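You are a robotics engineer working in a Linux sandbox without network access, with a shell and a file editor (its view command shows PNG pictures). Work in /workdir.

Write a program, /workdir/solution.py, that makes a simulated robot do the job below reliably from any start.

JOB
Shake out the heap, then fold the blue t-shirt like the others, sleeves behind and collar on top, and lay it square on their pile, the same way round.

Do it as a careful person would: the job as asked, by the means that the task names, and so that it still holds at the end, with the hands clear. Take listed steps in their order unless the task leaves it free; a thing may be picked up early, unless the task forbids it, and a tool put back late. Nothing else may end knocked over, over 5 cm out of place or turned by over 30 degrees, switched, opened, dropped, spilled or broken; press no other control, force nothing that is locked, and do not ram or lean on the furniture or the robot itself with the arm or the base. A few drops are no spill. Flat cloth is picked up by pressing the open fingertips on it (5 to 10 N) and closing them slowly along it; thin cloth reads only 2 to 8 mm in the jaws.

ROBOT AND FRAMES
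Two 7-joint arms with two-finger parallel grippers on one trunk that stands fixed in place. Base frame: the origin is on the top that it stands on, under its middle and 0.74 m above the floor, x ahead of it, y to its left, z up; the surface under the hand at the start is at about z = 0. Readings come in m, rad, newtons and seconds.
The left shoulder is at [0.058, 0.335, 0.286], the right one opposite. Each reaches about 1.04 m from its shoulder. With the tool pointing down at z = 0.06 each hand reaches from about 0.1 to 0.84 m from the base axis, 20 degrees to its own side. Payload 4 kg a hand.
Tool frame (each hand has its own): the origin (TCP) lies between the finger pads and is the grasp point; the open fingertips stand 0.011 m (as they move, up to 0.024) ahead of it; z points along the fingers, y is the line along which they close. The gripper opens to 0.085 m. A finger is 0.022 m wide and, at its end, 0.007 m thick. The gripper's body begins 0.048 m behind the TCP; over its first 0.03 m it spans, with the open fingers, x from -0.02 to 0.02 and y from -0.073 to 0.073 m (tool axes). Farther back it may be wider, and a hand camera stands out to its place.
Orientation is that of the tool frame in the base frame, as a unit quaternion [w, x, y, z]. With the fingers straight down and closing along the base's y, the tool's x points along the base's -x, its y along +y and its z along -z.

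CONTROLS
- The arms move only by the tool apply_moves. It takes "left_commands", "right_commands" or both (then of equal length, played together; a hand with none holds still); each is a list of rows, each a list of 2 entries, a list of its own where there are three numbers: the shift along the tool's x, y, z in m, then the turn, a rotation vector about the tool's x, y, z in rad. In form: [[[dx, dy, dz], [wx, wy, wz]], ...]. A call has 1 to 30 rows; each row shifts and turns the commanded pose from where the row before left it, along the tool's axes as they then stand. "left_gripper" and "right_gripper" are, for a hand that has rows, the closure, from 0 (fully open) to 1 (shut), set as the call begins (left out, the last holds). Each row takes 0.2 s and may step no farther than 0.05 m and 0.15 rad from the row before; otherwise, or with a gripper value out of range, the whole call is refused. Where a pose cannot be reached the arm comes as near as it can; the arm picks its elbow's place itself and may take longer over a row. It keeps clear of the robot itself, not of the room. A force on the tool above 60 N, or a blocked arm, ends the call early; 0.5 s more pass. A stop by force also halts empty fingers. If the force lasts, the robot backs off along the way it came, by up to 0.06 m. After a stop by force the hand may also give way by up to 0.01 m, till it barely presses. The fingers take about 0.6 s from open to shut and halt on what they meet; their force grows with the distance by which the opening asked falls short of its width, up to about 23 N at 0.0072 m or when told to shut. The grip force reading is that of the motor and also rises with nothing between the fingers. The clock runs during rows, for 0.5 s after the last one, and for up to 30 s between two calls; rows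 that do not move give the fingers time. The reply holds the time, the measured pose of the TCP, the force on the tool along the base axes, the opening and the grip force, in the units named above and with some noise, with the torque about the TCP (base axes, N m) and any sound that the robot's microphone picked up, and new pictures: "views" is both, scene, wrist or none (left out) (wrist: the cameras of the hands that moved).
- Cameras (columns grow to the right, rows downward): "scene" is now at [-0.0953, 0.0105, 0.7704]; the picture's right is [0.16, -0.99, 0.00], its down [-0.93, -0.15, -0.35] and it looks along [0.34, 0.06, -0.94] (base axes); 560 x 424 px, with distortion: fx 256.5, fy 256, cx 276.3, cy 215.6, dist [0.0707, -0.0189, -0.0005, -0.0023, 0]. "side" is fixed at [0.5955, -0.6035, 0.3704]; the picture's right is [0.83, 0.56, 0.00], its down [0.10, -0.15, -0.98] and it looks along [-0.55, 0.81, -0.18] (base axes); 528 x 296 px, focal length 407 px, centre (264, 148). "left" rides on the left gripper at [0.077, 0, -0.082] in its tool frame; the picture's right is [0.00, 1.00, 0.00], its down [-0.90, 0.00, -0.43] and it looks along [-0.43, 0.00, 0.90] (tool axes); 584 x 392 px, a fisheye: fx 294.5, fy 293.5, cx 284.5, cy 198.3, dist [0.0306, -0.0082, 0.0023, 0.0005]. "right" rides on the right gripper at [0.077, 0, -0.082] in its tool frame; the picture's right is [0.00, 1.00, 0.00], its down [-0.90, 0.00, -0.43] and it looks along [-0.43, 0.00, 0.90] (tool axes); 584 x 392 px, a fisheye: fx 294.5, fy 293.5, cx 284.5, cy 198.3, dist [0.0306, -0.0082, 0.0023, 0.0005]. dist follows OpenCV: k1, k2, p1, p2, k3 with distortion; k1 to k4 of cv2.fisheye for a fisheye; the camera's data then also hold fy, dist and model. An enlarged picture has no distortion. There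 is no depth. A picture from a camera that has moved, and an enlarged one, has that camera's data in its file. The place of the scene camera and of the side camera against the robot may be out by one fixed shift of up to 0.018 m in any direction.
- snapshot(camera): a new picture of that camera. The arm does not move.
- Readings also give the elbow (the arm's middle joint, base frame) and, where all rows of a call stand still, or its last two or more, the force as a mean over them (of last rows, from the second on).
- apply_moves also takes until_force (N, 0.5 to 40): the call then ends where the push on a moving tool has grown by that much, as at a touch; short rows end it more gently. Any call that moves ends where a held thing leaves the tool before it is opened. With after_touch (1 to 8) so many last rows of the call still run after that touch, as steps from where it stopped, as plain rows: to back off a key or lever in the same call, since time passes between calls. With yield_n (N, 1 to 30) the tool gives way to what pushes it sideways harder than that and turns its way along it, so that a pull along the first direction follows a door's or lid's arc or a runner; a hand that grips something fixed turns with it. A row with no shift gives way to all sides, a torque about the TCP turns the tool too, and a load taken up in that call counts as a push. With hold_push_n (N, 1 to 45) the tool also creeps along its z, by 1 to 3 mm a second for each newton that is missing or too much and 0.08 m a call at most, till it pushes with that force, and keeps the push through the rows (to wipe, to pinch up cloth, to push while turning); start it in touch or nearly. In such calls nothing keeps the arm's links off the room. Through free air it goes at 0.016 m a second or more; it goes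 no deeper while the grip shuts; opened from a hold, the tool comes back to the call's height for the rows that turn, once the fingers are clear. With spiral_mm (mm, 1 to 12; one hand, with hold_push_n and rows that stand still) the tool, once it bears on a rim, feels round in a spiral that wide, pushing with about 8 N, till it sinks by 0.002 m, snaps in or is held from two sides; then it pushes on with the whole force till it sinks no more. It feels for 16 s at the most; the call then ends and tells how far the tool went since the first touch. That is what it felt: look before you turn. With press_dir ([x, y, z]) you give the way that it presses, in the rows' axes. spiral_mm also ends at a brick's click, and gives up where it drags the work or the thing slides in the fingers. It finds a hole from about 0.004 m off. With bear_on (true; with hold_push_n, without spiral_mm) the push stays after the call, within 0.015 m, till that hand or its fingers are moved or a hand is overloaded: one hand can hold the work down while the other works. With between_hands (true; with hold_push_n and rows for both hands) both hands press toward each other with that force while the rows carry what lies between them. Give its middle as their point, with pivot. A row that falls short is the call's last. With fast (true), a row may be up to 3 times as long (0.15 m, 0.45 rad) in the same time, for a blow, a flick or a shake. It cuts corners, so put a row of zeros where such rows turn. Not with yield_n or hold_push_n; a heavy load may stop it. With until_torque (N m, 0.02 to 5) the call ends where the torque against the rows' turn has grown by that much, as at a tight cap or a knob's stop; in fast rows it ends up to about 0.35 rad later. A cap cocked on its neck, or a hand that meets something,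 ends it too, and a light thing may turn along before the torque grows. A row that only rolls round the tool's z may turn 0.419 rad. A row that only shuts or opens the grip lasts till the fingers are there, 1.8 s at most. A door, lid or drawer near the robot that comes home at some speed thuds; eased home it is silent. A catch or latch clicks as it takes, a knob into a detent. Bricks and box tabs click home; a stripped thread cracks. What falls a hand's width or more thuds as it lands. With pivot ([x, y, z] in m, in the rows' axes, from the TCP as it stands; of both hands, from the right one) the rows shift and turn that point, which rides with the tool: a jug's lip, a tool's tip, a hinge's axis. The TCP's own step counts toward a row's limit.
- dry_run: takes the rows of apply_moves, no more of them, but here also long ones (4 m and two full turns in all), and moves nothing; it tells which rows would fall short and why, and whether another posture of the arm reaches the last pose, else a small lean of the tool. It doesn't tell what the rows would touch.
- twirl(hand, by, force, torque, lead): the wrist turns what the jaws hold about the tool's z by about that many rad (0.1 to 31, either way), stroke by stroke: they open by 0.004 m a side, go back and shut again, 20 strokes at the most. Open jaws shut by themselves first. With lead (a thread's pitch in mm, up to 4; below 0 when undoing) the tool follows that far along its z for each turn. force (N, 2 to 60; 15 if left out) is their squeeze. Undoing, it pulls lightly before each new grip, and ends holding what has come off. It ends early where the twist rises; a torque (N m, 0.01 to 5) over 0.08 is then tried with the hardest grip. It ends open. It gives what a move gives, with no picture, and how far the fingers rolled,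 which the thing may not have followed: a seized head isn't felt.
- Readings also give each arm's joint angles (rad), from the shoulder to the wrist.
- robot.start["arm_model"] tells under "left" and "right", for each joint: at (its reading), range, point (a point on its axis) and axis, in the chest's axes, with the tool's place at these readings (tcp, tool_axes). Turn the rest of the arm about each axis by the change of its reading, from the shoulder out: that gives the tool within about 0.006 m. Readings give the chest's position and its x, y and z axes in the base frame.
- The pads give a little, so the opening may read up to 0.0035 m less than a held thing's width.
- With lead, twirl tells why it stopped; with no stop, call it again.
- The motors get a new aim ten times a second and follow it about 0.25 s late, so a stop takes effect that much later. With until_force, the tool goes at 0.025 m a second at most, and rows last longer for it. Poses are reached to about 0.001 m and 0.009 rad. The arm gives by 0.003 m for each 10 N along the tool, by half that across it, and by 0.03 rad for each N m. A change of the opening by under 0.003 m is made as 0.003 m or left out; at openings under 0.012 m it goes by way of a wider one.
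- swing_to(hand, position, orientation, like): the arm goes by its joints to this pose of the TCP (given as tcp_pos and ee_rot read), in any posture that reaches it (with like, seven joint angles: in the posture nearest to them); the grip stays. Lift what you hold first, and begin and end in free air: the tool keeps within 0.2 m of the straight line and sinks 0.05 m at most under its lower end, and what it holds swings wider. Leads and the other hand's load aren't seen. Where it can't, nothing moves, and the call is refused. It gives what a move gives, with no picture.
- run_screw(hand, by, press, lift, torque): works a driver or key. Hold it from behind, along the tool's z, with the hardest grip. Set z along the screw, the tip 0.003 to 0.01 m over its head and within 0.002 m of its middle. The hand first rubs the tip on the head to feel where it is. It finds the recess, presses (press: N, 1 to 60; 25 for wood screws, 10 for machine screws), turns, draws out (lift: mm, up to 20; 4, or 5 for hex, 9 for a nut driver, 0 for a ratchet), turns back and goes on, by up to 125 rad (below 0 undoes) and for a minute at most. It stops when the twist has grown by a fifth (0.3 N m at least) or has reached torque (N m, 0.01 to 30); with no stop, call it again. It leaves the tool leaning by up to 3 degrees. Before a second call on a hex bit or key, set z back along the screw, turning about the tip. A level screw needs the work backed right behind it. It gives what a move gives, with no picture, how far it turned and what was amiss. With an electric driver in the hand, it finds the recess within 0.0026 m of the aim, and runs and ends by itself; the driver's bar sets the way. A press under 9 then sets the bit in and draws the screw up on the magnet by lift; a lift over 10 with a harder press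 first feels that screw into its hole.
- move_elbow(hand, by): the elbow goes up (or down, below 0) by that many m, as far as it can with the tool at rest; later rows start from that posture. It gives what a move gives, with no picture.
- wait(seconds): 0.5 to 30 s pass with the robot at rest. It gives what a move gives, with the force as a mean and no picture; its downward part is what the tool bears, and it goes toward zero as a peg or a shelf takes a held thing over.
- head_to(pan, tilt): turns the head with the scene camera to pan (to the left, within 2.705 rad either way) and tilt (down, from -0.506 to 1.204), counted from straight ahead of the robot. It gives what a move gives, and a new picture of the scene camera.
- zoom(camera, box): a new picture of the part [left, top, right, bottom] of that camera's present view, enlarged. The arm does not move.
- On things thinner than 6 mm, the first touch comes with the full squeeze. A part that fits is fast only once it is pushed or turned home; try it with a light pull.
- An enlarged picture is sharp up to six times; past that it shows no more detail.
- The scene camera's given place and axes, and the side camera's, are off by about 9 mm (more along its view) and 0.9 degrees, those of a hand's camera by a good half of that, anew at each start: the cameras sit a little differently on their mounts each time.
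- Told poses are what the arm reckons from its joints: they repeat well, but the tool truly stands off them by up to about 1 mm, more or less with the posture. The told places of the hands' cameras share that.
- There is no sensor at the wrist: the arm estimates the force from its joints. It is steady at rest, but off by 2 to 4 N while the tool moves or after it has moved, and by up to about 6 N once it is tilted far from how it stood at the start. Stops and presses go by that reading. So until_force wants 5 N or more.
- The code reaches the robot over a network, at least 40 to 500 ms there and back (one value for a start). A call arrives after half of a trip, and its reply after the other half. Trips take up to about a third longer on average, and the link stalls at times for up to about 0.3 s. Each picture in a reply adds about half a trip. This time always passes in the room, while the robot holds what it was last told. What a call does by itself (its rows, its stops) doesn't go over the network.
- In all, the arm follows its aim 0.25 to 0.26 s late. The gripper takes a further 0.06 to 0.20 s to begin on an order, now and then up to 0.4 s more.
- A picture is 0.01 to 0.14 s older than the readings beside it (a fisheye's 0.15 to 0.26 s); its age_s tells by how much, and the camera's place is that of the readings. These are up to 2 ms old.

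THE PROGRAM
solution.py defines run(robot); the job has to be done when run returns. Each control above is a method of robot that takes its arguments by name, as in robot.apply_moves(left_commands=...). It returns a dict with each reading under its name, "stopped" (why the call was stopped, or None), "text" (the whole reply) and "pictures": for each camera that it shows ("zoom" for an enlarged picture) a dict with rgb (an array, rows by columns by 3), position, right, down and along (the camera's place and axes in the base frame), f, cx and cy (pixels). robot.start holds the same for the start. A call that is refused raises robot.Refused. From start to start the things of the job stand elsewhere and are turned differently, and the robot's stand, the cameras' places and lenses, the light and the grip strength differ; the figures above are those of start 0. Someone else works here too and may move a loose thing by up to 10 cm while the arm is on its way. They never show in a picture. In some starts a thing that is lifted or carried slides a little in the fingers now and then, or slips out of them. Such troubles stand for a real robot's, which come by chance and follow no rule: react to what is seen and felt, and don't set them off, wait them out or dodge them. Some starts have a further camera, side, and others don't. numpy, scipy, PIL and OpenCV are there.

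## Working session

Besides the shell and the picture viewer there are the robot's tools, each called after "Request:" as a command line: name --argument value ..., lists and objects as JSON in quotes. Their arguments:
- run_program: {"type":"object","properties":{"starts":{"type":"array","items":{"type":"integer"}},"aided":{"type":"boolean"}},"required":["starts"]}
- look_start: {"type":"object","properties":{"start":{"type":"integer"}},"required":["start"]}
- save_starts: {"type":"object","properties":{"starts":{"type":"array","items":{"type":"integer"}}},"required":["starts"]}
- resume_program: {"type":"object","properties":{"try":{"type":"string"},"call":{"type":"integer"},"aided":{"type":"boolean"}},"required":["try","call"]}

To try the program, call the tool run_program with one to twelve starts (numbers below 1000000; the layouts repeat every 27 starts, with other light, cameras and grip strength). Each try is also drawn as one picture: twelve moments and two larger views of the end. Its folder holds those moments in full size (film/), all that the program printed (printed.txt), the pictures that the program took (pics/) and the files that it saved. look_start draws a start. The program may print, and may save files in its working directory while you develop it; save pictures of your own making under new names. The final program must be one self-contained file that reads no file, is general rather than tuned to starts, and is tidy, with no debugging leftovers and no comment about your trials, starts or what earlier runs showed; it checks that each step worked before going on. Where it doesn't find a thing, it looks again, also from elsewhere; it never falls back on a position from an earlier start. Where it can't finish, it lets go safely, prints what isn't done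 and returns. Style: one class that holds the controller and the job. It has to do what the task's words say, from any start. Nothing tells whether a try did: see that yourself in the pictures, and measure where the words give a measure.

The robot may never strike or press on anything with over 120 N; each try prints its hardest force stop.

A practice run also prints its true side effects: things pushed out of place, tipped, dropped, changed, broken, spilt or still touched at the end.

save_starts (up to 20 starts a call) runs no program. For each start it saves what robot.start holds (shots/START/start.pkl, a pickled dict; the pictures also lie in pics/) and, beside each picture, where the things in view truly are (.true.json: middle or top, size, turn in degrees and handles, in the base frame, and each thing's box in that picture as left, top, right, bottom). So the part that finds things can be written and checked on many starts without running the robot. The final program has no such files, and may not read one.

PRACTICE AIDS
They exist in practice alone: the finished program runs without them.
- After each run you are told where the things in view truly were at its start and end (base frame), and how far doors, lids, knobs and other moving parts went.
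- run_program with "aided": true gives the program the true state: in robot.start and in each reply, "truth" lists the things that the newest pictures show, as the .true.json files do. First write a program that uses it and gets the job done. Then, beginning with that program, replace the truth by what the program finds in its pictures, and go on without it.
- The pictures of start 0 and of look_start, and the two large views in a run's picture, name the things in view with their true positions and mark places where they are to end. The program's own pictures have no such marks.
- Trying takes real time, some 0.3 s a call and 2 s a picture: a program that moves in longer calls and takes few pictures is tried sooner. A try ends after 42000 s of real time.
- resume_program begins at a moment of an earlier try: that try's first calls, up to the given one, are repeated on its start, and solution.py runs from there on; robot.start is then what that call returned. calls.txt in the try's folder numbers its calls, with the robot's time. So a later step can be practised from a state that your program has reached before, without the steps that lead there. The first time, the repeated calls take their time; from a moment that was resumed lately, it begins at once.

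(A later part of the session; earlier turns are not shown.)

```bash
cd /workdir/dev; cat src/c_see.py
```

```text
    # ---- Pictures ----

    def picture(self, camera, around=None):
        """A new picture, enlarged to what shows the points around, if any are given."""
        picture = dict(self.call("snapshot", camera=camera)["pictures"][camera], camera=camera)
        return picture if around is None else self.enlarged(picture, around)

    def enlarged(self, picture, around):
        pixels = self.project(picture, np.asarray(around, float))
        size = np.array(picture["rgb"].shape[1::-1])
        half = np.minimum((np.ptp(pixels, axis=0) / size).max(), 1) * size / 2
        middle = np.clip((pixels.min(0) + pixels.max(0)) / 2, half, size - half)
        reply = self.call("zoom", camera=picture["camera"], box=np.r_[middle - half, middle + half].astype(int).tolist())
        return dict(reply["pictures"]["zoom"], camera=picture["camera"])

    def in_camera(self, picture, points, mount):
        """Points in a camera's true axes. Its mount's error is a turn, an offset, and a shift against the robot."""
        turn, offset, shift = mount[picture["camera"]].reshape(3, 3)
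        axes = np.array([picture["right"], picture["down"], picture["along"]])
        return ((points - picture["position"] - shift) @ axes.T - offset) @ Rotation.from_rotvec(turn).as_matrix()

    def project(self, picture, points):
        x, y, z = np.moveaxis(self.in_camera(picture, points, self.mount), -1, 0)
        k = picture.get("dist", np.zeros(5))
        if picture.get("model") == "fisheye":
            angle = np.arctan2(np.hypot(x, y), z)
            scale = angle * np.polyval([*k[3::-1], 1], angle ** 2) / np.maximum(np.hypot(x, y), 1e-9)
            x, y, seen = x * scale, y * scale, angle < 1.2
        else:
            x, y = x / np.maximum(z, 1e-3), y / np.maximum(z, 1e-3)
            r2 = x * x + y * y
            scale, seen = np.polyval([k[4], k[1], k[0], 1], r2), r2 < 2.5
            x, y = (x * scale + 2 * k[2] * x * y + k[3] * (r2 + 2 * x * x),
                    y * scale + 2 * k[3] * x * y + k[2] * (r2 + 2 * y * y))
        pixels = np.stack([picture["f"] * x + picture["cx"], picture.get("fy", picture["f"]) * y + picture["cy"]], -1)
        return np.where(seen[..., None], pixels, -1e3)

    def sample(self, picture, points):
        """The colours that a picture shows at a grid of points, and where it shows them at all."""
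        pixels = self.project(picture, points).astype(np.float32)
        colours = cv2.remap(picture["rgb"].astype(np.float32), pixels, None, cv2.INTER_LINEAR, borderMode=cv2.BORDER_REPLICATE)
        return colours, np.all((pixels >= 0) & (pixels <= np.array(picture["rgb"].shape[1::-1]) - 1), -1)

    def top_view(self, picture, area, cell, height=0.0):
        """A picture laid on a level rectangle: its colours, where they are valid, and each cell's place."""
        steps = [np.arange(-half, half + cell / 2, cell) for half in area.half]
        places = area.centre + turned(np.stack(np.meshgrid(*steps), -1), area.angle)
        return *self.sample(picture, lifted(places, height)), places

    @staticmethod
    def blue(colours):
        red, green, blue = np.moveaxis(colours, -1, 0)
        return (blue > 1.35 * red + 8) & (green > 1.25 * red + 4)

    @staticmethod
    def yellow(colours):
        red, green, blue = np.moveaxis(colours, -1, 0)
        return (green > 1.55 * blue + 8) & (green > 0.72 * red) & (red > 60)

    @staticmethod
    def blob(mask):
        """The largest patch of a mask with its holes filled."""
        mask = cv2.morphologyEx(mask.astype(np.uint8), cv2.MORPH_OPEN, np.ones((3, 3), np.uint8))
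        contours = cv2.findContours(mask, cv2.RETR_EXTERNAL, cv2.CHAIN_APPROX_NONE)[0]
        largest = sorted(contours, key=cv2.contourArea)[-1:]
        return cv2.drawContours(np.zeros_like(mask), largest, -1, 1, cv2.FILLED) > 0

    # ---- Calibration: the table's grain must fall on the same places in all pictures ----

    def grain(self, picture, area, cell):
        colours, seen, places = self.top_view(picture, area, cell)
        light = np.log(colours.mean(-1) + 5)
        plain = seen & ~self.blue(colours) & ~self.yellow(colours) & (box_distance(self.table, places) < -0.01)
        plain &= np.abs(light - np.median(light[plain])) < 0.4
        plain &= (self.clearance(places, []) > 0.01) & (box_distance(self.basin, places) > 0.04)
        detail = cv2.GaussianBlur(light, (0, 0), 1.0) - cv2.GaussianBlur(light, (0, 0), 4.0)
        return np.clip(detail, -0.03, 0.03), cv2.erode(plain.astype(np.uint8), np.ones((11, 11), np.uint8)) > 0, places

    @staticmethod
    def matches(first, second, search, size=40):
        """Patches of one grain map found again in another: both places, and how sharply each way is told."""
        (detail, plain, places), (other, other_plain, _) = first, second
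        cell, found, sums = length(places[0, 1] - places[0, 0]), [], []
        for row, column in itertools.product(*(range(search, n - size - search, size // 2) for n in detail.shape)):
            patch = np.s_[row:row + size, column:column + size]
            if plain[patch].all() and other_plain[patch].all():
                window = other[row - search:row + size + search, column - search:column + size + search]
                sums.append(cv2.matchTemplate(window, detail[patch], cv2.TM_CCOEFF_NORMED))
                _, peak, _, (x, y) = cv2.minMaxLoc(sums[-1])
                if peak < 0.5 or not (0 < x < 2 * search and 0 < y < 2 * search):
                    continue
                slope = np.array(np.gradient(sums[-1][y - 1:y + 2, x - 1:x + 2]))[::-1, 1, 1]
                near = sums[-1][y - 1:y + 2, x - 1:x + 2]
                mixed = (near[0, 2] + near[2, 0] - near[0, 0] - near[2, 2]) / 4
                curve = np.array([[2 * peak - near[1, 0] - near[1, 2], mixed], [mixed, 2 * peak - near[0, 1] - near[2, 1]]])
                if np.linalg.eigvalsh(curve)[0] > 0.003:
                    shift = np.array([x, y]) - search + np.clip(np.linalg.solve(curve, slope), -1, 1)
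                    place = places[patch].mean((0, 1))
                    found.append((place, place + shift * cell, np.linalg.cholesky(curve).T))
        return found

    def on_table(self, picture, places, mount):
        """Where what was put at these places comes to lie under other mounts."""
        rays = self.in_camera(picture, lifted(places, 0), self.mount)
        frame = self.in_camera(picture, np.vstack([np.zeros(3), np.eye(3)]), mount)
        back = np.linalg.inv(frame[1:] - frame[0])
        eye, rays = -frame[0] @ back, rays @ back
        return eye[:2] - rays[:, :2] * eye[2] / rays[:, 2:]

    def calibrate(self, overviews, close_ups):
        """Fits the cameras' mounts; returns how many patches of grain agree with the fit."""
        area, cell = box((0.15, 0), 0, (0.6, 0.6)), 0.002
        spread = {camera: np.repeat([0.009, 0.006, 0.008] if camera == "scene" else [0.005, 0.003, 1e-5], 3)
                  for camera in self.mount}
        pictures = overviews + close_ups

        def mounts(values):
            return {camera: part * spread[camera] for camera, part in zip(spread, values.reshape(-1, 9))}

        def misfits(values):
            return np.concatenate([np.zeros((0, 2))] + [np.einsum("nij,nj->ni", sharpness, self.on_table(
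                one, here, mounts(values)) - self.on_table(other, there, mounts(values))) / (0.2 * cell)
                for one, other, here, there, sharpness in pairs])

        def residuals(values, tolerance):
            misfit = misfits(values)
            size = length(misfit)[:, None] / tolerance + 1e-9
            return np.r_[values, (misfit * np.sqrt(np.log1p(size ** 2)) / size).ravel()]

        values = np.zeros(9 * len(spread))
        for search, tolerances in ((24, (8, 3, 1.5)), (8, (2, 1))):
            maps, pairs = [self.grain(picture, area, cell) for picture in pictures], []
            for i, j in itertools.combinations(range(len(pictures)), 2):
                found = self.matches(maps[i], maps[j], search)
                if found:
                    pairs.append((pictures[i], pictures[j], *map(np.array, zip(*found))))
            for tolerance in tolerances:
                values = least_squares(residuals, values, args=(tolerance,), max_nfev=12).x
            agreeing = int((length(misfits(values)) < 1.5).sum())
            self.mount = mounts(values)
        return agreeing

    # ---- Finding the table, the basin and the pile ----

    @staticmethod
    def best_rectangle(score, places, seed, angles):
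        """The rectangle round the seed that holds the greatest sum of a score map."""
        cell, side = length(places[0, 1] - places[0, 0]), max(score.shape)
        centre = (seed - places[0, 0]) / cell
        best = (-np.inf,)
        for angle in angles:
            basis = turned(np.eye(2), angle).T
            upright = cv2.warpAffine(score.astype(np.float32), np.c_[basis, centre - basis.sum(1) * (side - 0.5)],
                                     (2 * side, 2 * side), flags=cv2.INTER_LINEAR | cv2.WARP_INVERSE_MAP)
            sums = cv2.integral(upright - 1e-3)
            low, high = np.full(2, side - 12), np.full(2, side + 12)
            for axis in (0, 1) * 3:
                table = sums if axis == 0 else sums.T
                run = table[high[1 - axis]] - table[low[1 - axis]]
                low[axis], high[axis] = run[:side].argmin(), side + run[side:].argmax()
                total = run[high[axis]] - run[low[axis]]
            if total > best[0]:
                best = (total, box(seed + turned((low + high) / 2 - side, angle) * cell, angle, (high - low) / 2 * cell))
        return best[1]

    def fit_rectangle(self, score, places, seed):
        rough = self.best_rectangle(score, places, seed, np.radians(np.arange(0, 90, 5)))
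        return self.best_rectangle(score, places, seed, rough.angle + np.radians(np.arange(-4, 4.1, 0.5)))

    def find_table(self, pictures):
        """The table top is the rectangle that is coloured like the ground round the robot's middle."""
        total = count = 0
        for picture in pictures:
            colours, seen, places = self.top_view(picture, box((0.1, 0), 0, (0.9, 0.9)), 0.006)
            shade = np.log(cv2.GaussianBlur(colours, (0, 0), 1.0) + 5)
            shade -= np.median(shade[seen & (length(places - (0.08, 0.03)) < 0.25)], 0)
            light = shade.mean(-1)
            unlike = np.hypot(np.minimum(light, 0) / 0.33, length(shade - light[..., None]) / 0.14)
            cloth = self.blue(colours) | self.yellow(colours)
            total, count = total + np.clip(2 - 2 * unlike, -1, 0.7) * (seen & ~cloth), count + seen
        return self.fit_rectangle(total / np.maximum(count, 1), places, np.array([0.15, 0.0]))

    def find_basin(self, picture, near, radius):
        """The basin's rim is four straight edges at its height. Returns how clear they are, and the basin."""
        def search(centre, reach, cell, angles):
            best, (long, short) = (-np.inf,), np.round((BASIN_HALF - 0.002) / cell).astype(int)
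            colours, seen, places = self.top_view(picture, box(centre, 0, (reach + 0.2,) * 2), cell, BASIN_HEIGHT)
            light, middle = np.log(colours.mean(-1) + 20), (len(seen) - 1) / 2
            free = seen & (box_distance(self.table, places) < 0.12) & ~self.blue(colours) & ~self.yellow(colours)
            layers = np.dstack([cv2.GaussianBlur(light, (0, 0), 0.8), free, light - np.median(light[free])])
            for angle in angles:
                warp = cv2.getRotationMatrix2D((middle, middle), np.degrees(angle), 1)
                light, free, pale = np.moveaxis(cv2.warpAffine(layers.astype(np.float32), warp, seen.shape), -1, 0)
                score = 0
                for axis, offset, run in ((1, long, short), (0, short, long)):
                    edge = np.abs(np.gradient(light, axis=axis)) - np.abs(np.gradient(light, axis=1 - axis))
                    edge = np.clip(edge, 0, 0.05) * free * (pale > -0.5)
                    edge = cv2.blur(edge, (int(1.7 * run) | 1, 3) if axis == 0 else (3, int(1.7 * run) | 1))
                    score = score + sum(np.log(np.roll(edge, sense * offset, axis) + 1e-3) for sense in (-1, 1))
                inside = np.abs(np.arange(len(seen)) - middle) * cell <= reach
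                row, column = np.unravel_index(np.where(np.outer(inside, inside), score, -np.inf).argmax(), seen.shape)
                if score[row, column] > best[0]:
                    best = (score[row, column], places.mean((0, 1)) + turned([column - middle, row - middle], angle) * cell, angle)
            return best

        _, centre, angle = search(near, radius, 0.004, np.radians(np.arange(0, 180, 3)))
        score, centre, angle = search(centre, 0.015, 0.002, angle + np.radians(np.arange(-3, 3.1, 0.5)))
        return np.exp(score / 4), box(centre, angle, BASIN_HALF, BASIN_HEIGHT)

    def find_pile(self, picture):
        """The pile's top as a rectangle whose angle points to its collar, or None."""
        colours, seen, places = self.top_view(picture, box((0, 0.1), 0, (0.7, 0.7)), 0.005, PILE_HEIGHT)
        top = self.blob(self.yellow(colours) & seen & (box_distance(self.table, places) < 0.01))
        if not 0.02 < top.sum() * 0.005 ** 2 < 0.07:
            return None
        seed = places[top].mean(0)
        colours, seen, places = self.top_view(picture, box(seed, 0, (0.18, 0.18)), 0.0015, PILE_HEIGHT)
        pile = self.fit_rectangle(2.0 * self.blob(self.yellow(colours) & seen) - 1, places, seed)
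        if pile.half[1] > pile.half[0]:
            pile = box(pile.centre, pile.angle + np.pi / 2, pile.half[::-1])
        light = np.log(self.top_view(picture, box(pile.centre, pile.angle, pile.half - (0.01, 0.03)), 0.001, PILE_HEIGHT)[0].mean(-1) + 5)
        seams = np.abs(cv2.GaussianBlur(light, (0, 0), 2) - cv2.GaussianBlur(light, (0, 0), 6)).mean(0)
        collar = pile.angle + np.pi * (seams[:32].mean() > seams[-32:].mean())
        return box(pile.centre + COLLAR_RISE / 2 * unit(collar), wrap(collar), pile.half + (COLLAR_RISE / 2, 0), PILE_HEIGHT)

    # ---- Finding the shirt ----

    def find_shirt(self, pictures, height=0.006):
        """The ground that the shirt covers in all of the pictures at once, or None."""
        covered, found = True, False
        for picture in pictures:
            colours, seen, places = self.top_view(picture, box(self.table.centre, 0, (0.78, 0.78)), CELL, height)
            yellow = self.yellow(colours) & (box_distance(self.pile, places) > 0.05) & (box_distance(self.table, places) < 0)
            cloth = (self.blue(colours) | yellow) & seen & (box_distance(self.table, places) < 0.05)
            cloth = self.blob(cv2.morphologyEx(cloth.astype(np.uint8), cv2.MORPH_CLOSE, np.ones((3, 3) if len(pictures) == 1 else (5, 5), np.uint8)))
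            covered, found = covered & (cloth | ~seen | (colours.mean(-1) < 45)), found | cloth
            printed = self.yellow(colours) & cloth
        mask = self.blob(covered & found).astype(np.uint8)
        if mask.sum() * CELL ** 2 < 0.04 * SHIRT_AREA:
            return None
        columns, rows = cv2.findContours(mask, cv2.RETR_EXTERNAL, cv2.CHAIN_APPROX_NONE)[0][0][:, 0].T
        outside, inside = (cv2.distanceTransform(part, cv2.DIST_L2, cv2.DIST_MASK_PRECISE) for part in (1 - mask, mask))
        return SimpleNamespace(
            mask=mask, places=places, points=places[mask > 0], rim=places[rows, columns],
            emblem=places[printed].mean(0) if printed.sum() * CELL ** 2 > 4e-4 else None,
            share=mask.sum() * CELL ** 2 / SHIRT_AREA, distance=(outside - inside + mask - 0.5) * CELL)

    @staticmethod
    def outside(shirt, points):
        """How far plane points lie outside the shirt, negative on it."""
        return map_coordinates(shirt.distance, np.moveaxis(points - shirt.places[0, 0], -1, 0)[::-1] / CELL, order=1, mode="nearest")

    def fit_shape(self, shirt, edge, guesses, tries=1):
        """Fits points of an outline to the shirt's. Returns the misfit, and the frame at the hem's middle facing the collar."""
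        inner = edge * 0.8 + (0.03, 0)

        def misfit(pose):
            on_edge, within = (self.outside(shirt, pose[..., None, :2] + turned(part, pose[..., 2:])) for part in (edge, inner))
            return np.minimum(np.abs(on_edge), 0.02).mean(-1) + np.clip(within, 0, 0.02).mean(-1)

        misfits, fits = misfit(guesses), []
        while np.isfinite(misfits).any() and len(fits) < tries:
            best = guesses[misfits.argmin()]
            misfits[np.abs(wrap(guesses[:, 2] - best[2])) < 0.4] = np.inf
            fit = minimize(misfit, best, method="Nelder-Mead", options=dict(
                initial_simplex=best + np.vstack([np.zeros(3), np.diag([0.01, 0.01, 0.05])]), xatol=3e-4, fatol=1e-5))
            fits.append((fit.fun, box(fit.x[:2], wrap(fit.x[2]), (0, 0))))
        return min(fits, key=lambda fit: fit[0], default=(np.inf, None))

    def fit_hem(self, shirt):
        """Fits the shirt's lower part, however the rest lies. An edge that the print comes near to is a fold, not the hem."""
        edge, rim = along_edges(OUTLINE, 90), shirt.rim[::3]
        one, other = (rim[i] for i in np.nonzero(np.abs(length(rim[:, None] - rim) - HEM_WIDTH + 0.01) < 0.025))
        guesses = np.c_[(one + other) / 2, bearing(other - one) + np.pi / 2]
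        if shirt.emblem is not None:
            guesses = guesses[((shirt.emblem - guesses[:, :2]) * unit(guesses[:, 2])).sum(1) > 0.1]
        return self.fit_shape(shirt, edge[edge[:, 0] < 0.16], guesses, 4)

    def fit_front(self, shirt):
        """Fits the shirt as lying face up, with each side spread or tucked under. Its frame tells which sides are spread."""
        middle, fits = shirt.points.mean(0), []
        angles = bearing(shirt.emblem - middle) + np.arange(-0.8, 0.81, 0.08)
        for spread in ((), (1,), (-1,), (1, -1)):
            left, right = (1 if side in spread else self.WIDTH / 2 for side in (1, -1))
            edge = along_edges(np.clip(OUTLINE, (0.012, -right), (1, left)), 120)
            guesses = np.c_[middle - turned(edge.mean(0), angles), angles]
            misfit, frame = self.fit_shape(shirt, edge[(np.abs(edge[:, 0] - 0.31) > 0.085) | (np.abs(edge[:, 1]) < 0.105)], guesses)
            frame.spread, frame.filled = spread, shirt.share * SHIRT_AREA / cv2.contourArea(edge.astype(np.float32))
            fits.append((misfit, frame))
        return min(fits, key=lambda fit: fit[0])

    def flank(self, shirt, frame, side):
        """How far out a side of the shirt lies at the stations along it."""
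        along, across = local(frame, shirt.points).T
        return np.array([(side * across[np.abs(along - station) < 0.01]).max(initial=0) for station in STATIONS])

    def has_moved(self, colour, before, after):
        """Whether a colour shows in new places; an arm can only hide it."""
        old, new = (colour(picture["rgb"].astype(np.float32)) for picture in (before, after))
        thing = self.blob(old)
        new &= after["rgb"].max(-1) > 0.6 * np.median(before["rgb"][thing].max(-1))
        new &= cv2.dilate(thing.astype(np.uint8), np.ones((41, 41), np.uint8)) > 0
        new &= cv2.dilate((old | thing).astype(np.uint8), np.ones((5, 5), np.uint8)) == 0
        return self.blob(new).sum() > 25
```

```bash
cd /workdir/dev; cat src/d_room.py
```

```text
    # ---- Room on the table ----

    def clearance(self, points, things):
        """How far plane points lie from the robot's feet and from the things."""
        gaps = [length(points - self.shoulder[hand][:2]) - 0.05 for hand in HANDS]
        gaps += [box_distance(thing, points) for thing in (box((0, 0), 0, (0.09, 0.05)), self.pile, *things)]
        return np.min(gaps, 0)

    def spots(self, outline, angles, basin):
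        """For each angle the best place for a garment of this outline, as (room round it, place, angle), best first."""
        rim = along_edges(outline, 36)
        grid = np.mgrid[0.1:0.7:0.02, -0.4:0.4:0.02].reshape(2, -1).T
        grid = grid[box_distance(self.table, grid) < -0.12]
        found = []
        for angle in angles:
            offset = turned(rim.mean(0), angle)
            points = grid[:, None] + turned(rim, angle) - offset
            reach = np.array([length(points - self.shoulder[hand][:2]) for hand in HANDS])
            room = np.minimum(self.clearance(points, [basin]), -box_distance(self.table, points)).min(1)
            ease = np.minimum(reach.min((0, 2)) - 0.13, 0.5 * (0.85 - reach.max((0, 2))))
            merit = np.minimum(room, ease) + 0.1 * (room + ease)
            merit[np.minimum(self.clearance(grid, []), box_distance(basin, grid)) < 0.1] = -1
            best = merit.argmax()
            found.append((min(room[best], ease[best]), grid[best] - offset, angle))
        return sorted(found, key=lambda spot: -spot[0])

    def room_with(self, basin):
        return np.mean([spot[0] for spot in self.spots(OUTLINE, np.radians(np.arange(0, 360, 30)), basin)[:6]])

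    def basin_ways(self, heap):
        """Ways to slide the basin along an edge of the table, those that leave most room for the shirt first."""
        def free(basin):
            rim = along_edges(box_corners(basin), 60)
            return self.clearance(rim, []).min() > 0.025 and box_distance(basin, heap).min() > 0.01

        ways = []
        start = turned(self.basin.centre - self.table.centre, -self.table.angle)
        limit = self.table.half - 0.075
        square = self.basin.angle + wrap(4 * (self.table.angle - self.basin.angle)) / 4
        for axis, sense, turn in itertools.product((0, 1), (-1, 1), (0, -np.pi / 2, np.pi / 2)):
            if limit[axis] - sense * start[axis] > 0.2:
                continue
            lane, forward = start.copy(), -np.sign(start[1 - axis]) * np.eye(2)[1 - axis]
            lane[axis] = sense * limit[axis]
            way, best = [self.basin], None
            for run in np.arange(0.03, 0.62, 0.03):
                place = lane + run * forward
                basin = box(self.table.centre + turned(place, self.table.angle), square + turn, BASIN_HALF, BASIN_HEIGHT)
                if np.any(np.abs(place) > limit + 1e-6) or not free(basin):
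                    break
                way = way[:2] + [basin]
                best = way if run > 0.1 else None
            if best:
                ways.append((self.room_with(best[-1]) - 0.005 * abs(turn), best))
        return [way for _, way in sorted(ways, key=lambda entry: -entry[0])]

    def basin_plan(self, way, things):
        """The easiest plan for sliding the basin through these poses by the middle of one of its walls."""
        choices = []
        for hand, wall in itertools.product(HANDS, range(4)):
            outward = [basin.angle + wall * np.pi / 2 for basin in way]
            grips = [(basin.centre + (BASIN_HALF[wall % 2] - 0.005) * unit(angle), angle + np.pi / 2)
                     for basin, angle in zip(way, outward)]
            if all(0.2 < length(place - self.shoulder[hand][:2]) < 0.75 for place, _ in grips):
                above = [waypoint(place, BASIN_HEIGHT + 0.05, yaw, FIXED) for place, yaw in (grips[0], grips[-1])]
                held = [waypoint(place, BASIN_HEIGHT - 0.024, yaw, FIXED) for place, yaw in grips]
                choices.append({hand: [above[0], *held, above[1]]})
        return self.easiest(self.drafts(choices), things) if choices else None
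```

```bash
cd /workdir/dev; cat src/e_cloth.py
```

```text
    # ---- Handling cloth ----

    @staticmethod
    def approach(place, yaw, gap, floor=0.0):
        """Three waypoints down to the cloth. Open fingers are shorter than shut ones."""
        return [waypoint(place, floor + 0.15, yaw, CARRY), waypoint(place, floor + 0.04, yaw, PINCH),
                waypoint(place, floor + 0.009 - 0.013 * (gap / FULL_GAP) ** 2, yaw, PINCH)]

    def set_down(self, place, yaw, ahead, lean, floor=0.0):
        """Three waypoints that tip the held pleat over ahead, and draw the fingers out from under it."""
        return [waypoint(place, floor + 0.012, yaw, PLACE, lean * ahead),
                waypoint(place + self.WIPE * ahead, floor + self.WIPE_RISE, yaw, PLACE, lean * ahead),
                waypoint(place + self.WIPE * ahead, floor + 0.13, yaw, CARRY, lean * ahead / 2)]

    def holding(self, hands):
        return all(self.state[hand + "_finger_gap"] > 0.0012 for hand in hands)

    def pinch(self, plan, shirt, gap, sweeps, at=1):
        """Follows a plan down the approach at that waypoint, presses, and shuts the jaws while they sweep along the cloth."""
        self.set_out(plan, gap=gap)
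        if at > 1:
            self.follow(plan, 1, at)
        if self.has_moved(self.blue, shirt.overview, self.follow(plan, at, at + 1, views="scene")["pictures"]["scene"]):
            raise Setback("the shirt has been moved")
        self.follow(plan, at + 1, at + 2, step=0.02)
        still, press = {hand: [] for hand in plan.hands}, dict(hold_push_n=7)
        for _ in range(4):
            self.move(still, rest=3, **press)
            if all(self.state[hand + "_force"][2] > 3.5 for hand in plan.hands):
                break
        shares = np.array([[0.34], [0.67], [1], [1]])
        self.move(self.shifted({hand: shares * np.r_[sweep, 0] for hand, sweep in zip(plan.hands, sweeps)}), gap=0, **press)
        if not self.holding(plan.hands):
            self.move(still, rest=2, **press)
        self.check_hold(plan.hands)

    def check_hold(self, hands):
        if not self.holding(hands):
            raise Setback("the cloth is not in the jaws")

    def let_go(self, plan, at, gap=0.02):
        """Opens the jaws at the waypoint where a set_down begins, and follows the plan to its end."""
        self.follow(plan, at, at + 1, step=0.015, gap=gap, rest=2)
        self.follow(plan, at + 1, len(plan.keys) - 1)

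    # ---- Shaking out ----

    def far_ends(self, shirt, aslant):
        """Grips at the two ends of the shirt's longest extent, or of the longest that lies well aslant to it."""
        chords = (shirt.rim[::2, None] - shirt.rim[::2]).reshape(-1, 2)
        longest = bearing(chords[length(chords).argmax()])
        if aslant:
            longest = bearing(chords[(length(chords) * (np.abs(np.sin(bearing(chords) - longest)) > 0.55)).argmax()])
        frame = box(shirt.points.mean(0), longest, (0, 0))
        for _ in range(1 if aslant else 2):
            along, across = local(frame, shirt.points).T
            ends = placed(frame, [[end - sense * self.HEAP_INSET, across[sense * (end - along) < 0.014].mean()]
                                  for sense, end in ((1, along.max()), (-1, along.min()))])
            frame.angle = bearing(ends[0] - ends[1])
        return ends

    def hem_corners(self, shirt, frame):
        rim, grips = local(frame, shirt.rim), []
        for side in (1, -1):
            corner = rim[(rim @ (-1, side) - 10 * np.maximum(length(rim - OUTLINE[0] * (1, side)) - 0.05, 0)).argmax()]
            grips.append(corner + (self.HEM_INSET, -side * (self.HEM_GAP / 2 - self.HEM_OUT)))
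        return placed(frame, grips)

    def hanging_plan(self, grips, gap, sweep, freedom, roll):
        """A plan that lifts the shirt by two places; with no roll the jaws close across the line between them."""
        span, choices = length(grips[0] - grips[1]) - 2 * sweep, []
        for pair in (grips, grips[::-1]):
            line = bearing(pair[0] - pair[1])
            turn = wrap(np.pi / 2 - line)
            if abs(turn) < 1.9:
                yaws = {hand: line + roll + np.pi * (hand == "left") for hand in HANDS}
                choices.append({hand: self.approach(grip, yaws[hand], gap) + [
                    waypoint(grip - SIDE[hand] * sweep * unit(line), 0.12, yaws[hand], CARRY),
                    waypoint(self.middle + (0, SIDE[hand] * span / 2), HANG_HEIGHT, yaws[hand] + turn, freedom, (0, 0.15 * SIDE[hand]))]
                    for hand, grip in zip(HANDS, pair)})
        return self.easiest(self.drafts(choices, back=False, flip=2 * np.pi if freedom is LOOSE and not roll else np.pi), [self.basin])

    def hang_up(self, shirt, grips, gap, sweep, freedom, roll):
        """Lifts the shirt by two places, draws it taut and shakes it."""
        span, plan = length(grips[0] - grips[1]) - 2 * sweep, self.hanging_plan(grips, gap, sweep, freedom, roll)
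        if not plan.clear:
            plan = self.hanging_plan(grips, gap, sweep, freedom, np.pi / 2 - roll)
        self.pinch(plan, shirt, gap, [route[plan.keys[4], :2] - route[plan.keys[3], :2] for route in plan.routes.values()])
        self.follow(plan, 3, 5)
        if self.holding(HANDS):
            self.move(self.shifted({hand: [(0, SIDE[hand] * (0.5 - span) / 2, 0)] for hand in HANDS}), step=0.01, until_force=6)
        strokes = np.array([(0, 0, 0), *self.SHAKE * 2, (0, 0, 0), (0, 0, 0), (0, 0, 0)])
        self.travel(self.shifted({hand: strokes - (0, SIDE[hand] * self.SLACK, 0) for hand in HANDS}), step=0.145, fast=True)

    def print_shows(self):
        """Whether the shirt, hanging by its hem, turns its front to the robot."""
        middle = np.mean([self.here(hand)[:3] for hand in HANDS], 0)
        across, down = np.meshgrid(np.arange(-0.08, 0.08, CELL), np.arange(0.17, 0.38, CELL))
        points = middle + np.stack([0 * down, across, -down], -1)
        colours, _ = self.sample(self.picture("scene"), points)
        return self.yellow(colours).sum() * CELL ** 2 > 3e-4

    def lay_out(self, spots, depth, freedom, lean):
        """Trails the hanging shirt down on the best of the spots: (handicap, held edge's place, its way, turn of the hands)."""
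        now = {hand: self.here(hand) for hand in HANDS}
        span, drafts = length(now["left"][:2] - now["right"][:2]), []
        for handicap, place, ahead, turn in sorted(spots, key=lambda spot: spot[0])[:5]:
            routes = {}
            for hand in HANDS:
                offset, yaw = (0, SIDE[hand] * span / 2), now[hand][3] + turn
                end, first = place + turned(offset, turn), place - (depth + self.DRAG) * ahead
                route = [now[hand]] + [
                    waypoint(now[hand][:2] - offset + share * (first - now[hand][:2] + offset) + turned(offset, share * turn),
                             HANG_HEIGHT + share * (depth + 0.04 - HANG_HEIGHT), now[hand][3] + share * turn, freedom)
                    for share in (1 / 3, 2 / 3, 1)]
                route += [waypoint(end - (depth + self.DRAG - 0.03) * ahead, depth - 0.02, yaw, freedom),
                          waypoint(end - 0.045 * ahead, 0.035, yaw, CARRY, 0.8 * lean * ahead), *self.set_down(end, yaw, ahead, lean)]
                routes[hand] = route + [self.parked(hand, route[-1])]
            drafts.append(self.draft(routes, True, handicap))
        plan = self.easiest(drafts, [self.basin])
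        self.follow(plan, 0, 6)
        self.let_go(plan, 6)

    def shake_by_ends(self, shirt, aslant):
        self.tucked = None
        self.hang_up(shirt, self.far_ends(shirt, aslant), self.HEAP_GAP, self.HEAP_SWEEP, LOOSE, 0)
        self.lay_out([(-600 * min(room, 0.05), place, -unit(angle), wrap(2 * angle) / 2) for room, place, angle in self.rough_spots],
                     0.31, LOOSE, self.LEAN)

    def shake_by_hem(self, shirt, frame):
        """Ends with the shirt face up, and with its collar pointing a way from which the hands can turn it to the pile."""
        self.hang_up(shirt, self.hem_corners(shirt, frame), self.HEM_GAP, self.HEM_SWEEP, CARRY, np.pi / 2)
        front, spots = np.pi * self.print_shows(), []
        for room, place, angle in self.flat_spots:
            if abs(wrap(angle - front)) < 1.75:
                spots.append((60 * max(0.8 - angle, 0) + 300 * max(angle - 1.9, 0) - 600 * min(room, 0.04), place, -unit(angle), wrap(angle - front)))
        self.lay_out(spots, SHIRT_LENGTH - 0.02, CARRY, self.HEM_LEAN)
        self.tucked = set()

    # ---- Folding ----

    def tuck(self, shirt, frame):
        """Lifts the shirt by the ends of a crease till a side hangs free, and lays it back with that side trailing under."""
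        side = frame.spread[0]
        crease = np.median(self.flank(shirt, frame, side)[STATIONS < 0.22]) - self.FLAP
        line = box(placed(frame, (0, side * crease)), frame.angle, (0, 0))
        along, across = local(line, shirt.points).T
        on_line = along[np.abs(across + side * 0.004) < CELL]
        ends = placed(line, [(on_line.min() + self.TUCK_INSET, 0), (on_line.max() - self.TUCK_INSET, 0)])
        inward, height = unit(line.angle - side * np.pi / 2), np.clip((side * across).max() + self.TUCK_CLEAR, 0.08, 0.15)
        gap, yaw, routes = self.TUCK_GAP, line.angle, []
        for grip, sense in zip(ends, (-1, 1)):
            held = grip + gap / 2 * inward + sense * self.TAUT * unit(line.angle)
            arc = [(0.8 * height, height, 0), (height + self.OVERSHOOT, height - 0.01, 0), (0.04, 0.035, 0.8)]
            routes.append(self.approach(grip, yaw, gap)
                          + [waypoint(held + way * inward, up, yaw, CARRY, -lean * self.TUCK_LEAN * inward) for way, up, lean in arc]
                          + self.set_down(held + self.TUCK_END * inward, yaw, -inward, self.TUCK_LEAN))
        choices = [dict(zip(HANDS, pair)) for pair in (routes, routes[::-1]) if pair[0][0][1] > pair[1][0][1] - 0.12]
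        plan = self.easiest(self.drafts(choices), [self.basin])
        self.pinch(plan, shirt, gap, [gap / 2 * inward] * 2)
        self.tucked.add(side)
        self.follow(plan, 3, 5, step=self.TUCK_STEP)
        self.follow(plan, 5, 7, step=self.TUCK_STEP)
        self.let_go(plan, 7)

    def way_to_pile(self, start, facing):
        """Places and facings for the hanging shirt, between the mast and the left arm's column to the pile's collar end."""
        goal = placed(self.pile, (self.pile.half[0] + self.RUN_UP, 0))
        stops = [(*start, facing), (*PASSAGE[0], 1.05), (*PASSAGE[1], 1.2), (*goal, self.pile.angle)]
        if goal[1] > 0.33:
            stops.insert(3, (-0.17, 0.29, (self.pile.angle + 0.9) / 2))
        return np.vstack([np.linspace(one, other, int(abs(one[2] - other[2]) / 0.5) + 2)[1:] for one, other in zip(stops, stops[1:])])

    def stacking_plan(self, middle, angle, half):
        """A plan for both hands from the strip's middle to the pile and back; also the waypoint where the trailing begins."""
        drop, ahead = self.FOLDED_LENGTH - self.FOLD_GAP / 2, -unit(self.pile.angle)
        top, end = middle + 0.9 * drop * unit(angle), placed(self.pile, (self.FOLD_END + self.FOLD_GAP / 2 - self.pile.half[0], 0))
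        way, routes, taut = self.way_to_pile(top, angle), {}, half + self.FOLD_TAUT
        for hand, side in SIDE.items():
            yaw, last_yaw = angle + np.pi / 2, self.pile.angle + np.pi / 2
            here, there = side * taut * unit(yaw), side * taut * unit(last_yaw)
            carried = [waypoint(stop[:2] + side * taut * unit(stop[2] + np.pi / 2), self.CARRY_HEIGHT, stop[2] + np.pi / 2, HANG) for stop in way]
            routes[hand] = [
                *self.approach(middle + side * half * unit(yaw), yaw, self.FOLD_GAP, 0.002),
                waypoint(top + here, drop + 0.02, yaw, CARRY), waypoint(top + here, self.CARRY_HEIGHT, yaw, HANG), *carried,
                *np.linspace(waypoint(way[-1, :2] + there, PILE_HEIGHT + drop - self.DIP, last_yaw, HANG), waypoint(
                    end + there - 0.03 * ahead, PILE_HEIGHT + 0.04, last_yaw, CARRY, 0.8 * self.FOLD_LEAN * ahead), 5),
                *self.set_down(end + there, last_yaw, ahead, self.FOLD_LEAN, PILE_HEIGHT + self.FOLD_FLOOR), *carried[-2::-1]]
        return self.easiest(self.drafts([routes]), [self.basin, self.pile]), 5 + len(way)

    def stack(self, shirt, frame):
        """Lifts the strip by its middle, so that it hangs in half, and trails it over the pile with the collar half on top."""
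        self.locate_pile()
        self.turn_head(FRONT_VIEW)
        left, right = (np.polyfit(STATIONS, side * self.flank(shirt, frame, side), 1) for side in (1, -1))
        slope, offset = (left + right) / 2
        frame = box(placed(frame, (0, offset)), frame.angle + slope, (0, 0))
        fold = local(frame, shirt.rim)[:, 0].max() - self.FOLDED_LENGTH
        plan, over = self.stacking_plan(placed(frame, (fold, 0)), frame.angle, np.polyval(left - right, fold) / 2 - self.FOLD_INSET)
        self.pinch(plan, shirt, self.FOLD_GAP, [self.FOLD_SWEEP * self.FOLD_GAP * unit(frame.angle)] * 2)
        try:
            for first, last, step in ((3, 5, 0.03), (5, over, 0.035), (over, over + 6, 0.025)):
                self.check_hold(HANDS)
                self.follow(plan, first, last, step=step)
        except Setback:
            self.retrace(plan, 4, over + 6)
            raise
        self.let_go(plan, over + 6, self.FOLD_OPEN)

    def fetch(self, shirt):
        """Brings the shirt back to the middle of the table with one hand, from the pile or from where it has fallen."""
        self.tucked = None
        grip, choices = shirt.points[self.outside(shirt, shirt.points).argmin()], []
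        stops = np.array([self.middle] + [stop for stop in (*PASSAGE, (-0.17, 0.29)) if stop[0] > grip[0] - 0.06] + [grip])
        for hand in HANDS:
            yaws = np.unwrap(self.azimuth(hand, stops)) + np.pi
            way = [waypoint(stop, FETCH_HEIGHT, yaw, ROAM) for stop, yaw in zip(stops, yaws)]
            down = self.approach(grip, yaws[-1], self.HEAP_GAP, PILE_HEIGHT * (box_distance(self.pile, grip) < 0.02))
            choices.append({hand: [*way, *down, down[0], *way[::-1], waypoint(self.middle, 0.1, yaws[0], LOOSE), way[0]]})
        plan, at = self.easiest(self.drafts(choices, flip=np.pi / 2), [self.basin]), len(stops) + 1
        try:
            self.pinch(plan, shirt, self.HEAP_GAP, [(self.HEAP_SWEEP, 0)], at)
        except Setback:
            self.retrace(plan, 0, at + 2)
            raise
        self.follow(plan, at + 2, len(plan.keys) - 3, step=0.035)
        self.let_go(plan, len(plan.keys) - 3, self.HEAP_GAP)

    def squared(self, shirt, angle):
        """The rectangle that the folded shirt fills, facing about that way, with the collar's rise included."""
        near = box_distance(box(shirt.points.mean(0), 0, (0.3, 0.3)), shirt.places) < 0
        window = np.ix_(near.any(1), near.any(0))
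        shape = self.best_rectangle(2.0 * shirt.mask[window] - 1, shirt.places[window], shirt.points.mean(0),
                                    angle + np.radians(np.arange(-14, 14.1, 1)))
        return box(placed(shape, (COLLAR_RISE / 2, 0)), shape.angle, shape.half + (COLLAR_RISE / 2, 0))

    HEAP_INSET, HEAP_GAP, HEM_GAP, HEM_OUT, HEM_INSET, HEM_LEAN = 0.015, 0.04, 0.038, 0.005, 0.017, 0.7
    HEAP_SWEEP, HEM_SWEEP = 0.003, 0.004
    LEAN, WIPE, WIPE_RISE, DRAG, SLACK = 0.5, 0.03, 0.025, 0.06, 0.009
    SHAKE = [(0.09, 0, -0.03), (0, 0, 0.015)]
    WIDTH, FLAP, TUCK_GAP, TUCK_INSET, TUCK_CLEAR, TUCK_LEAN, TUCK_END, TUCK_STEP, OVERSHOOT, TAUT = 0.162, 0.072, 0.036, 0.016, 0.005, 0.5, 0.0, 0.025, 0.028, 0.002
    FOLDED_LENGTH, FOLD_INSET, FOLD_GAP, FOLD_SWEEP, FOLD_END, FOLD_LEAN, FOLD_FLOOR, FOLD_OPEN, FOLD_TAUT = 0.228, 0.014, 0.06, 0.5, -0.012, 0.5, 0.006, 0.03, 0.003
    CARRY_HEIGHT, RUN_UP, DIP = 0.28, 0.012, 0.0
```

```bash
cd /workdir/dev; cat src/f_job.py; cat x2.py; cat dbg.py; cat build.sh
```

```text
    # ---- Looking ----

    def turn_head(self, view):
        if view != self.view:
            self.call("head_to", **view)
            self.view = view
        return self.picture("scene")

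    def close_ups(self, place, views):
        """Pictures of a place by both hand cameras, from one or two viewpoints each."""
        routes = {}
        for hand, side in SIDE.items():
            route = [waypoint(place + (0.06, 0.15 * side), 0.21, np.pi, CARRY),
                     waypoint(place + (0.12, 0.17 * side), 0.29, np.pi * (1 + 0.92 * side), CARRY)][:views]
            routes[hand] = [self.parked(hand, route[0]), *route, self.parked(hand, route[-1])]
        plan, pictures = self.easiest([self.draft(routes)], []), []
        for index in range(views):
            self.follow(plan, index, index + 1) if index else self.set_out(plan)
            self.call("wait", seconds=0.5)
            pictures += [self.picture(hand) for hand in HANDS]
        self.follow(plan, views, views + 1)
        return pictures

    def survey(self):
        """Finds the table, the pile and the basin, and fits the cameras' mounts."""
        self.park()
        overviews = [self.turn_head(FRONT_VIEW)]
        for pan in (2.0, -2.0, 1.0, -1.0, 2.7):
            self.pile_view = dict(pan=pan, tilt=1.2)
            overviews.append(self.turn_head(self.pile_view))
            self.table = self.find_table(overviews)
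            self.pile = self.find_pile(overviews[-1])
            if self.pile:
                break
        else:
            raise Unfinished("the pile of folded shirts is not to be seen")
        behind = self.enlarged(overviews[-1], lifted(np.vstack([box_corners(box(self.pile.centre, 0, (0.2, 0.2))), (0.1, 0)]), 0))
        front = self.turn_head(FRONT_VIEW)
        ahead = self.enlarged(front, lifted(np.array([[0.08, 0.3], [0.08, -0.3], [0.5, 0.42], [0.5, -0.42], [0.8, 0]]), 0))
        self.basin = self.find_basin(front, np.array([0.55, 0.0]), 0.25)[1]
        heap = self.find_shirt([front], 0.04)
        self.calibrate([ahead, behind], self.close_ups(heap.points.mean(0) if heap else np.array([0.25, 0.0]), 2))
        self.table, self.pile = self.find_table(overviews), self.find_pile(behind) or self.pile

    def locate_pile(self):
        """Looks at the pile afresh, and farther round if it is not where it was."""
        for pan in (0, -0.5, 0.5):
            overview = self.turn_head(dict(self.pile_view, pan=min(self.pile_view["pan"] + pan, 2.7)))
            pile = self.find_pile(self.enlarged(overview, lifted(box_corners(box(self.pile.centre, 0, (0.22, 0.22))), 0)))
            if pile:
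                self.pile = pile
                return
        raise Unfinished("the pile of folded shirts is not to be seen")

    def look(self, view=FRONT_VIEW, height=0.006):
        """The shirt as it lies now, or None. A heap's foot hides behind its top, so the hands look at it as well."""
        for _ in range(3):
            overview = self.turn_head(view)
            shirt = self.find_shirt([overview], height)
            if shirt is None or view is FRONT_VIEW and shirt.points[:, 0].mean() < 0.05:
                return None
            pictures = [self.enlarged(overview, lifted(box_corners(box(
                (shirt.rim.min(0) + shirt.rim.max(0)) / 2, 0, np.ptp(shirt.rim, axis=0) / 2 + 0.02)), height))]
            if shirt.share < 0.35 and view is FRONT_VIEW:
                pictures += self.close_ups(shirt.points.mean(0), 1)
                if self.has_moved(self.blue, overview, self.picture("scene")):
                    continue
            shirt = self.find_shirt(pictures, height)
            if shirt:
                shirt.overview, shirt.picture = overview, pictures[0]
                return shirt
        return None

    def look_behind(self):
        for view in (self.pile_view, *(dict(pan=pan, tilt=1.2) for pan in (1.0, 2.7, -1.0, -2.0, 0.0))):
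            shirt = self.look(view, PILE_HEIGHT + 0.012)
            if shirt:
                return shirt
        raise Unfinished("the blue shirt is not to be seen")

    # ---- The job ----

    def slide_basin(self, way, plan):
        last = len(plan.keys) - 1
        self.set_out(plan, gap=0.05)
        self.follow(plan, 1, 2, step=0.03)
        self.move({hand: [] for hand in plan.hands}, rest=1, gap=0)
        if not self.holding(plan.hands):
            raise Setback("the basin's wall was not caught")
        self.follow(plan, 2, last - 2, step=0.03)
        self.basin = way[-1]
        self.follow(plan, last - 2, last, gap=0.035, rest=3)

    def make_room(self):
        """Slides the basin along the table's edge, out of the way."""
        front = self.picture("scene")
        self.basin = self.find_basin(front, np.array([0.55, 0.0]), 0.25)[1]
        heap = self.find_shirt([front], 0.04)
        for way in self.basin_ways(heap.rim):
            plan = self.basin_plan(way, [box(heap.points.mean(0), 0, (0.08, 0.08), 0.115)])
            if plan and plan.strain < 4:
                self.slide_basin(way, plan)
                self.basin_way = way
                break
        angles = np.radians(np.arange(-172.5, 180, 15))
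        self.flat_spots = self.spots(OUTLINE, angles, self.basin)
        half = np.array([[-0.02, 0.23], [0.04, 0.23], [0.1, 0.16], [0.31, 0.155]])
        self.rough_spots = self.spots(np.vstack([half, half[::-1] * (1, -1)]), angles[np.abs(np.sin(angles)) < 0.8], self.basin)
        self.middle = np.mean([place + SHIRT_LENGTH / 2 * unit(angle) for _, place, angle in self.flat_spots[:6]], 0)

    def restore_basin(self):
        way = [self.basin, *self.basin_way[-2::-1]]
        self.slide_basin(way, self.basin_plan(way, []))

    def lies_neatly(self, shirt):
        """The shirt's frame if it lies flat and face up, with no side folded but those that were tucked; else None."""
        if self.tucked is None or shirt.emblem is None:
            return None
        misfit, frame = self.fit_front(shirt)
        if misfit < 0.008 and frame.filled > 0.91 and {*frame.spread, *self.tucked} == {1, -1}:
            return frame
        return None

    def next_step(self, barred, rough_shakes):
        """Looks at the shirt, and returns the step that suits it with that step's arguments."""
        shirt = self.look()
        if shirt is None:
            return self.fetch, self.look_behind()
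        steps, frame = [], self.lies_neatly(shirt)
        if frame:
            steps.append((self.tuck if frame.spread else self.stack, shirt, frame))
        misfit, frame = self.fit_hem(shirt)
        if misfit < 0.009:
            steps.append((self.shake_by_hem, shirt, frame))
        steps += [(self.shake_by_ends, shirt, rough_shakes % 3 > 0), (self.fetch, shirt)]
        for step in steps:
            if step[0] not in barred:
                return step
        raise Unfinished("the hands cannot get at the shirt")

    def fold_and_stack(self, steps):
        barred, rough_shakes = [], 0
        for _ in range(steps):
            step, *arguments = self.next_step(barred, rough_shakes)
            rough_shakes = rough_shakes + 1 if step == self.shake_by_ends else 0
            try:
                step(*arguments)
                if step == self.stack:
                    return True
                barred = []
            except Setback as setback:
                barred += [step] * isinstance(setback, Blocked)
                self.park()
        return False

VARIANTS = [dict(FLAP=0.069), dict(FLAP=0.075, HEM_OUT=-0.003), dict(FLAP=0.069, FOLD_GAP=0.08, HEM_GAP=0.032, HEM_OUT=0.004, HEM_SWEEP=0.014),
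            dict(FLAP=0.075, FOLD_GAP=0.08, RUN_UP=0.0), dict(FOLD_GAP=0.048, HEM_GAP=0.046, HEM_OUT=0.01), dict(FLAP=0.08, WIDTH=0.15)]
ORDER = [54, 56, 58, 62, 57, 100]


def trial(f, robot):
    V = VARIANTS[ORDER.index(f.st) if f.st in ORDER else f.st % 6]; vars(f).update(V); f.log(V)
    f.survey(); f.log('table', f.table, 'pile', f.pile)
    f.make_room(); f.log('basin', f.basin, f.thing('basin'), 'middle', f.middle, 'spots', [(round(float(r), 3), p.round(2).tolist(), round(np.degrees(a))) for r, p, a in f.flat_spots])
    try:
        if f.fold_and_stack(6):
            shirt = f.look_behind(); p = local(f.pile, shirt.rim)
            f.story.append('on pile %s %s' % (p.min(0).round(3), p.max(0).round(3))); f.log('  ONPILE', f.k)
            if time.time() - f.t0 < 5500:
                f.fold_and_stack(2)
                f.look()
    finally:
        print(f.story); f.log(f.story)
        f.park()


import os, sys, time, pickle


class Dev(ShirtFolder):
    def __init__(self, robot):
        super().__init__(robot)
        self.st = int(os.environ.get('ST') or os.getcwd().split('start')[-1].split('_')[0])
        self.n, self.t0, self.truth = 0, time.time(), robot.start.get('truth') or []
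        self.logf = open(os.environ.get('LOG', 'log.txt'), 'w'); self.k = 0; self.story = []; self.out = os.environ.get('OUT', '')

    def log(self, *a):
        print(*a, file=self.logf, flush=True)

    def thing(self, word):
        return next((t for t in self.truth if word in t['name']), None)

    def call(self, control, **kw):
        t = time.time(); self.n += 1
        try:
            out = super().call(control, **kw)
        except Blocked as e:
            self.log(self.n, control, 'REFUSED', e); raise
        rows = max([len(v) for k, v in kw.items() if k.endswith('commands')] or [0])
        who = '<'.join([f.name for f in __import__('traceback').extract_stack()[-2::-1] if f.name not in ('move', 'travel', 'call')][:3])
        self.log('%d %s[%s] %s clock %s real %.0f/%.0f %s' % (self.n, control, rows or '', who, out.get('clock'), time.time() - t, time.time() - self.t0, 'STOP ' + out['stopped'] if out.get('stopped') else ''))
        if 'left_tcp_pos' in out and control in ('apply_moves', 'swing_to'):
            for h in HANDS:
                if h + '_commands' in kw or kw.get('hand') == h:
                    w = self.here(h)
                    self.log('    ', h[0], 'tip', w[:3].round(4).tolist(), 'yaw/lean', w[3:6].round(2).tolist(), 'F', out[h + '_force'], 'gap', out[h + '_finger_gap'], out[h + '_finger_force'], np.round(out[h + '_joint angles'], 1).tolist())
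        for l in out['text'].split('\n'):
            if not l.startswith(('clock', 'left_', 'right_', 'chest', 'head pan', 'left joints', 'right joints', 'taken')) and 'cy of its own' not in l and l != out.get('stopped'): self.log('     |', l)
        if out.get('truth'):
            self.truth = [t for t in self.truth if t['name'] not in [u['name'] for u in out['truth']]] + out['truth']
            t = self.thing('blue t')
            line = str((t['own_corners'], t['neck'], t['lies_open'], t['top_z'])) if t else ''
            if line != getattr(self, 'tline', ''): self.log('     T', line)
            self.tline = line
        return out

    def explain(self, plan):
        T = plan.terms ** 2; n = (T.shape[1] - 22) // len(plan.hands); o = {}
        for i, h in enumerate(plan.hands):
            t = T[:, i * n:(i + 1) * n]; k = 0
            for name, m in (('pos', 3), ('lean', 3), ('yaw', 1), ('lev', 1), ('roll', 2), ('lim', 7), ('sing', 2), ('floor', 22), ('steep', 1), ('body', 18), ('self', 10)):
                v = t[:, k:k + m].sum(1); k += m
                if v.sum() > 4: o[h[0] + name] = '%d@%d' % (v.sum(), np.searchsorted(plan.keys, v.argmax()))
        v = T[:, -22:].sum(1)
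        if v.sum() > 3: o['arms'] = '%d@%d' % (v.sum(), np.searchsorted(plan.keys, v.argmax()))
        o['smooth'] = round(plan.cost - T.sum()); return o

    def easiest(self, drafts, things):
        t = time.time(); plan = super().easiest(drafts, things)
        self.log('  PLAN cost %.0f strain %.1f handicap %.0f' % (plan.cost, plan.strain, plan.handicap), sys._getframe(1).f_code.co_name, 'of', len(drafts), '%.1fs' % (time.time() - t), 'clear' if plan.clear else 'NOTCLEAR', self.explain(plan))
        return plan

    def follow(self, plan, first, last, **options):
        who = sys._getframe(1).f_code.co_name
        if who in ('tuck', 'stack', 'lay_out') and 'views' not in options: options['views'] = 'both'
        if who == 'stack' and options.get('step') == 0.025: self.turn_head(self.pile_view); super().follow(plan, first, first + 1, **options); super().follow(plan, first + 1, first + 4, **options); first += 4
        if who == 'let_go' and 'gap' in options and sys._getframe(2).f_code.co_name != 'lay_out': options['views'] = 'wrist'
        reply = super().follow(plan, first, last, **options)
        miss = max(length(self.pose(h)[0] - a.tcp[plan.keys[last]]) for h, a in plan.arms.items())
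        drift = max(np.abs(self.joints(h) - a.joints[plan.keys[last]]).max() for h, a in plan.arms.items())
        if miss > 0.005 or drift > 0.35: self.log('  MISS %.3f drift %.2f' % (miss, drift), {h: a.joints[plan.keys[last]].round(1).tolist() for h, a in plan.arms.items()})
        return reply

    def look(self, *a, **k):
        shirt = super().look(*a, **k)
        if shirt is None: self.log('  LOOK none'); return None
        self.k += 1
        self.log('  LOOK', self.k, 'share %.2f' % shirt.share, 'emblem', shirt.emblem, self.thing('blue t'))
        self.save()
        pickle.dump(dict(picture=shirt.picture, overview=shirt.overview, rim=shirt.rim, mount=self.mount, table=self.table, pile=self.pile, basin=self.basin, truth=self.truth, n=self.n), open(self.out + 'look%02d.pkl' % self.k, 'wb'))
        return shirt

    def next_step(self, *a):
        step = super().next_step(*a); shirt = step[1]
        m, fr = self.fit_front(shirt) if shirt.emblem is not None else (1, None)
        self.log('  FRONT %.4f' % m, fr)
        if fr and m < 0.009: self.log('  FLANKS', [self.flank(shirt, fr, s).round(3).tolist() for s in (1, -1)])
        h = self.fit_hem(shirt); self.log('  HEM %.4f' % h[0], h[1]); self.log('  STEP', step[0].__name__)
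        self.story.append('%.2f/%.0f/%.2f/%.0f %s' % (shirt.share, 1000 * min(m, 0.099), fr.filled if fr else 0, 1000 * min(h[0], 0.099), step[0].__name__.split('_')[-1]))
        if step[0] == self.stack: self.story.append(str((2 * self.squared(shirt, fr.angle).half).round(3)))
        return step

    def park(self):
        e = sys.exc_info()[1]
        if e: self.log('  SETBACK', e); self.story.append(str(e)[:40])
        super().park()

    def save(self):
        pickle.dump({k: v for k, v in vars(self).items() if k not in ('robot', 'logf', 'state', 'truth')}, open(self.out + 'self.pkl', 'wb'))


def run(robot):
    f = Dev(robot)
    try:
        trial(f, robot)
    except Exception as e:
        import traceback; f.log(traceback.format_exc()); print('ERR', repr(e)[:150], traceback.extract_tb(e.__traceback__)[-1].lineno)
    print('real', round(time.time() - f.t0), 'clock', f.state['clock'])
#!/bin/bash
cd /workdir/dev; cat src/[a-f]_*.py > /workdir/solution.py
for n in "$@"; do cat $n >> /workdir/solution.py; done
```

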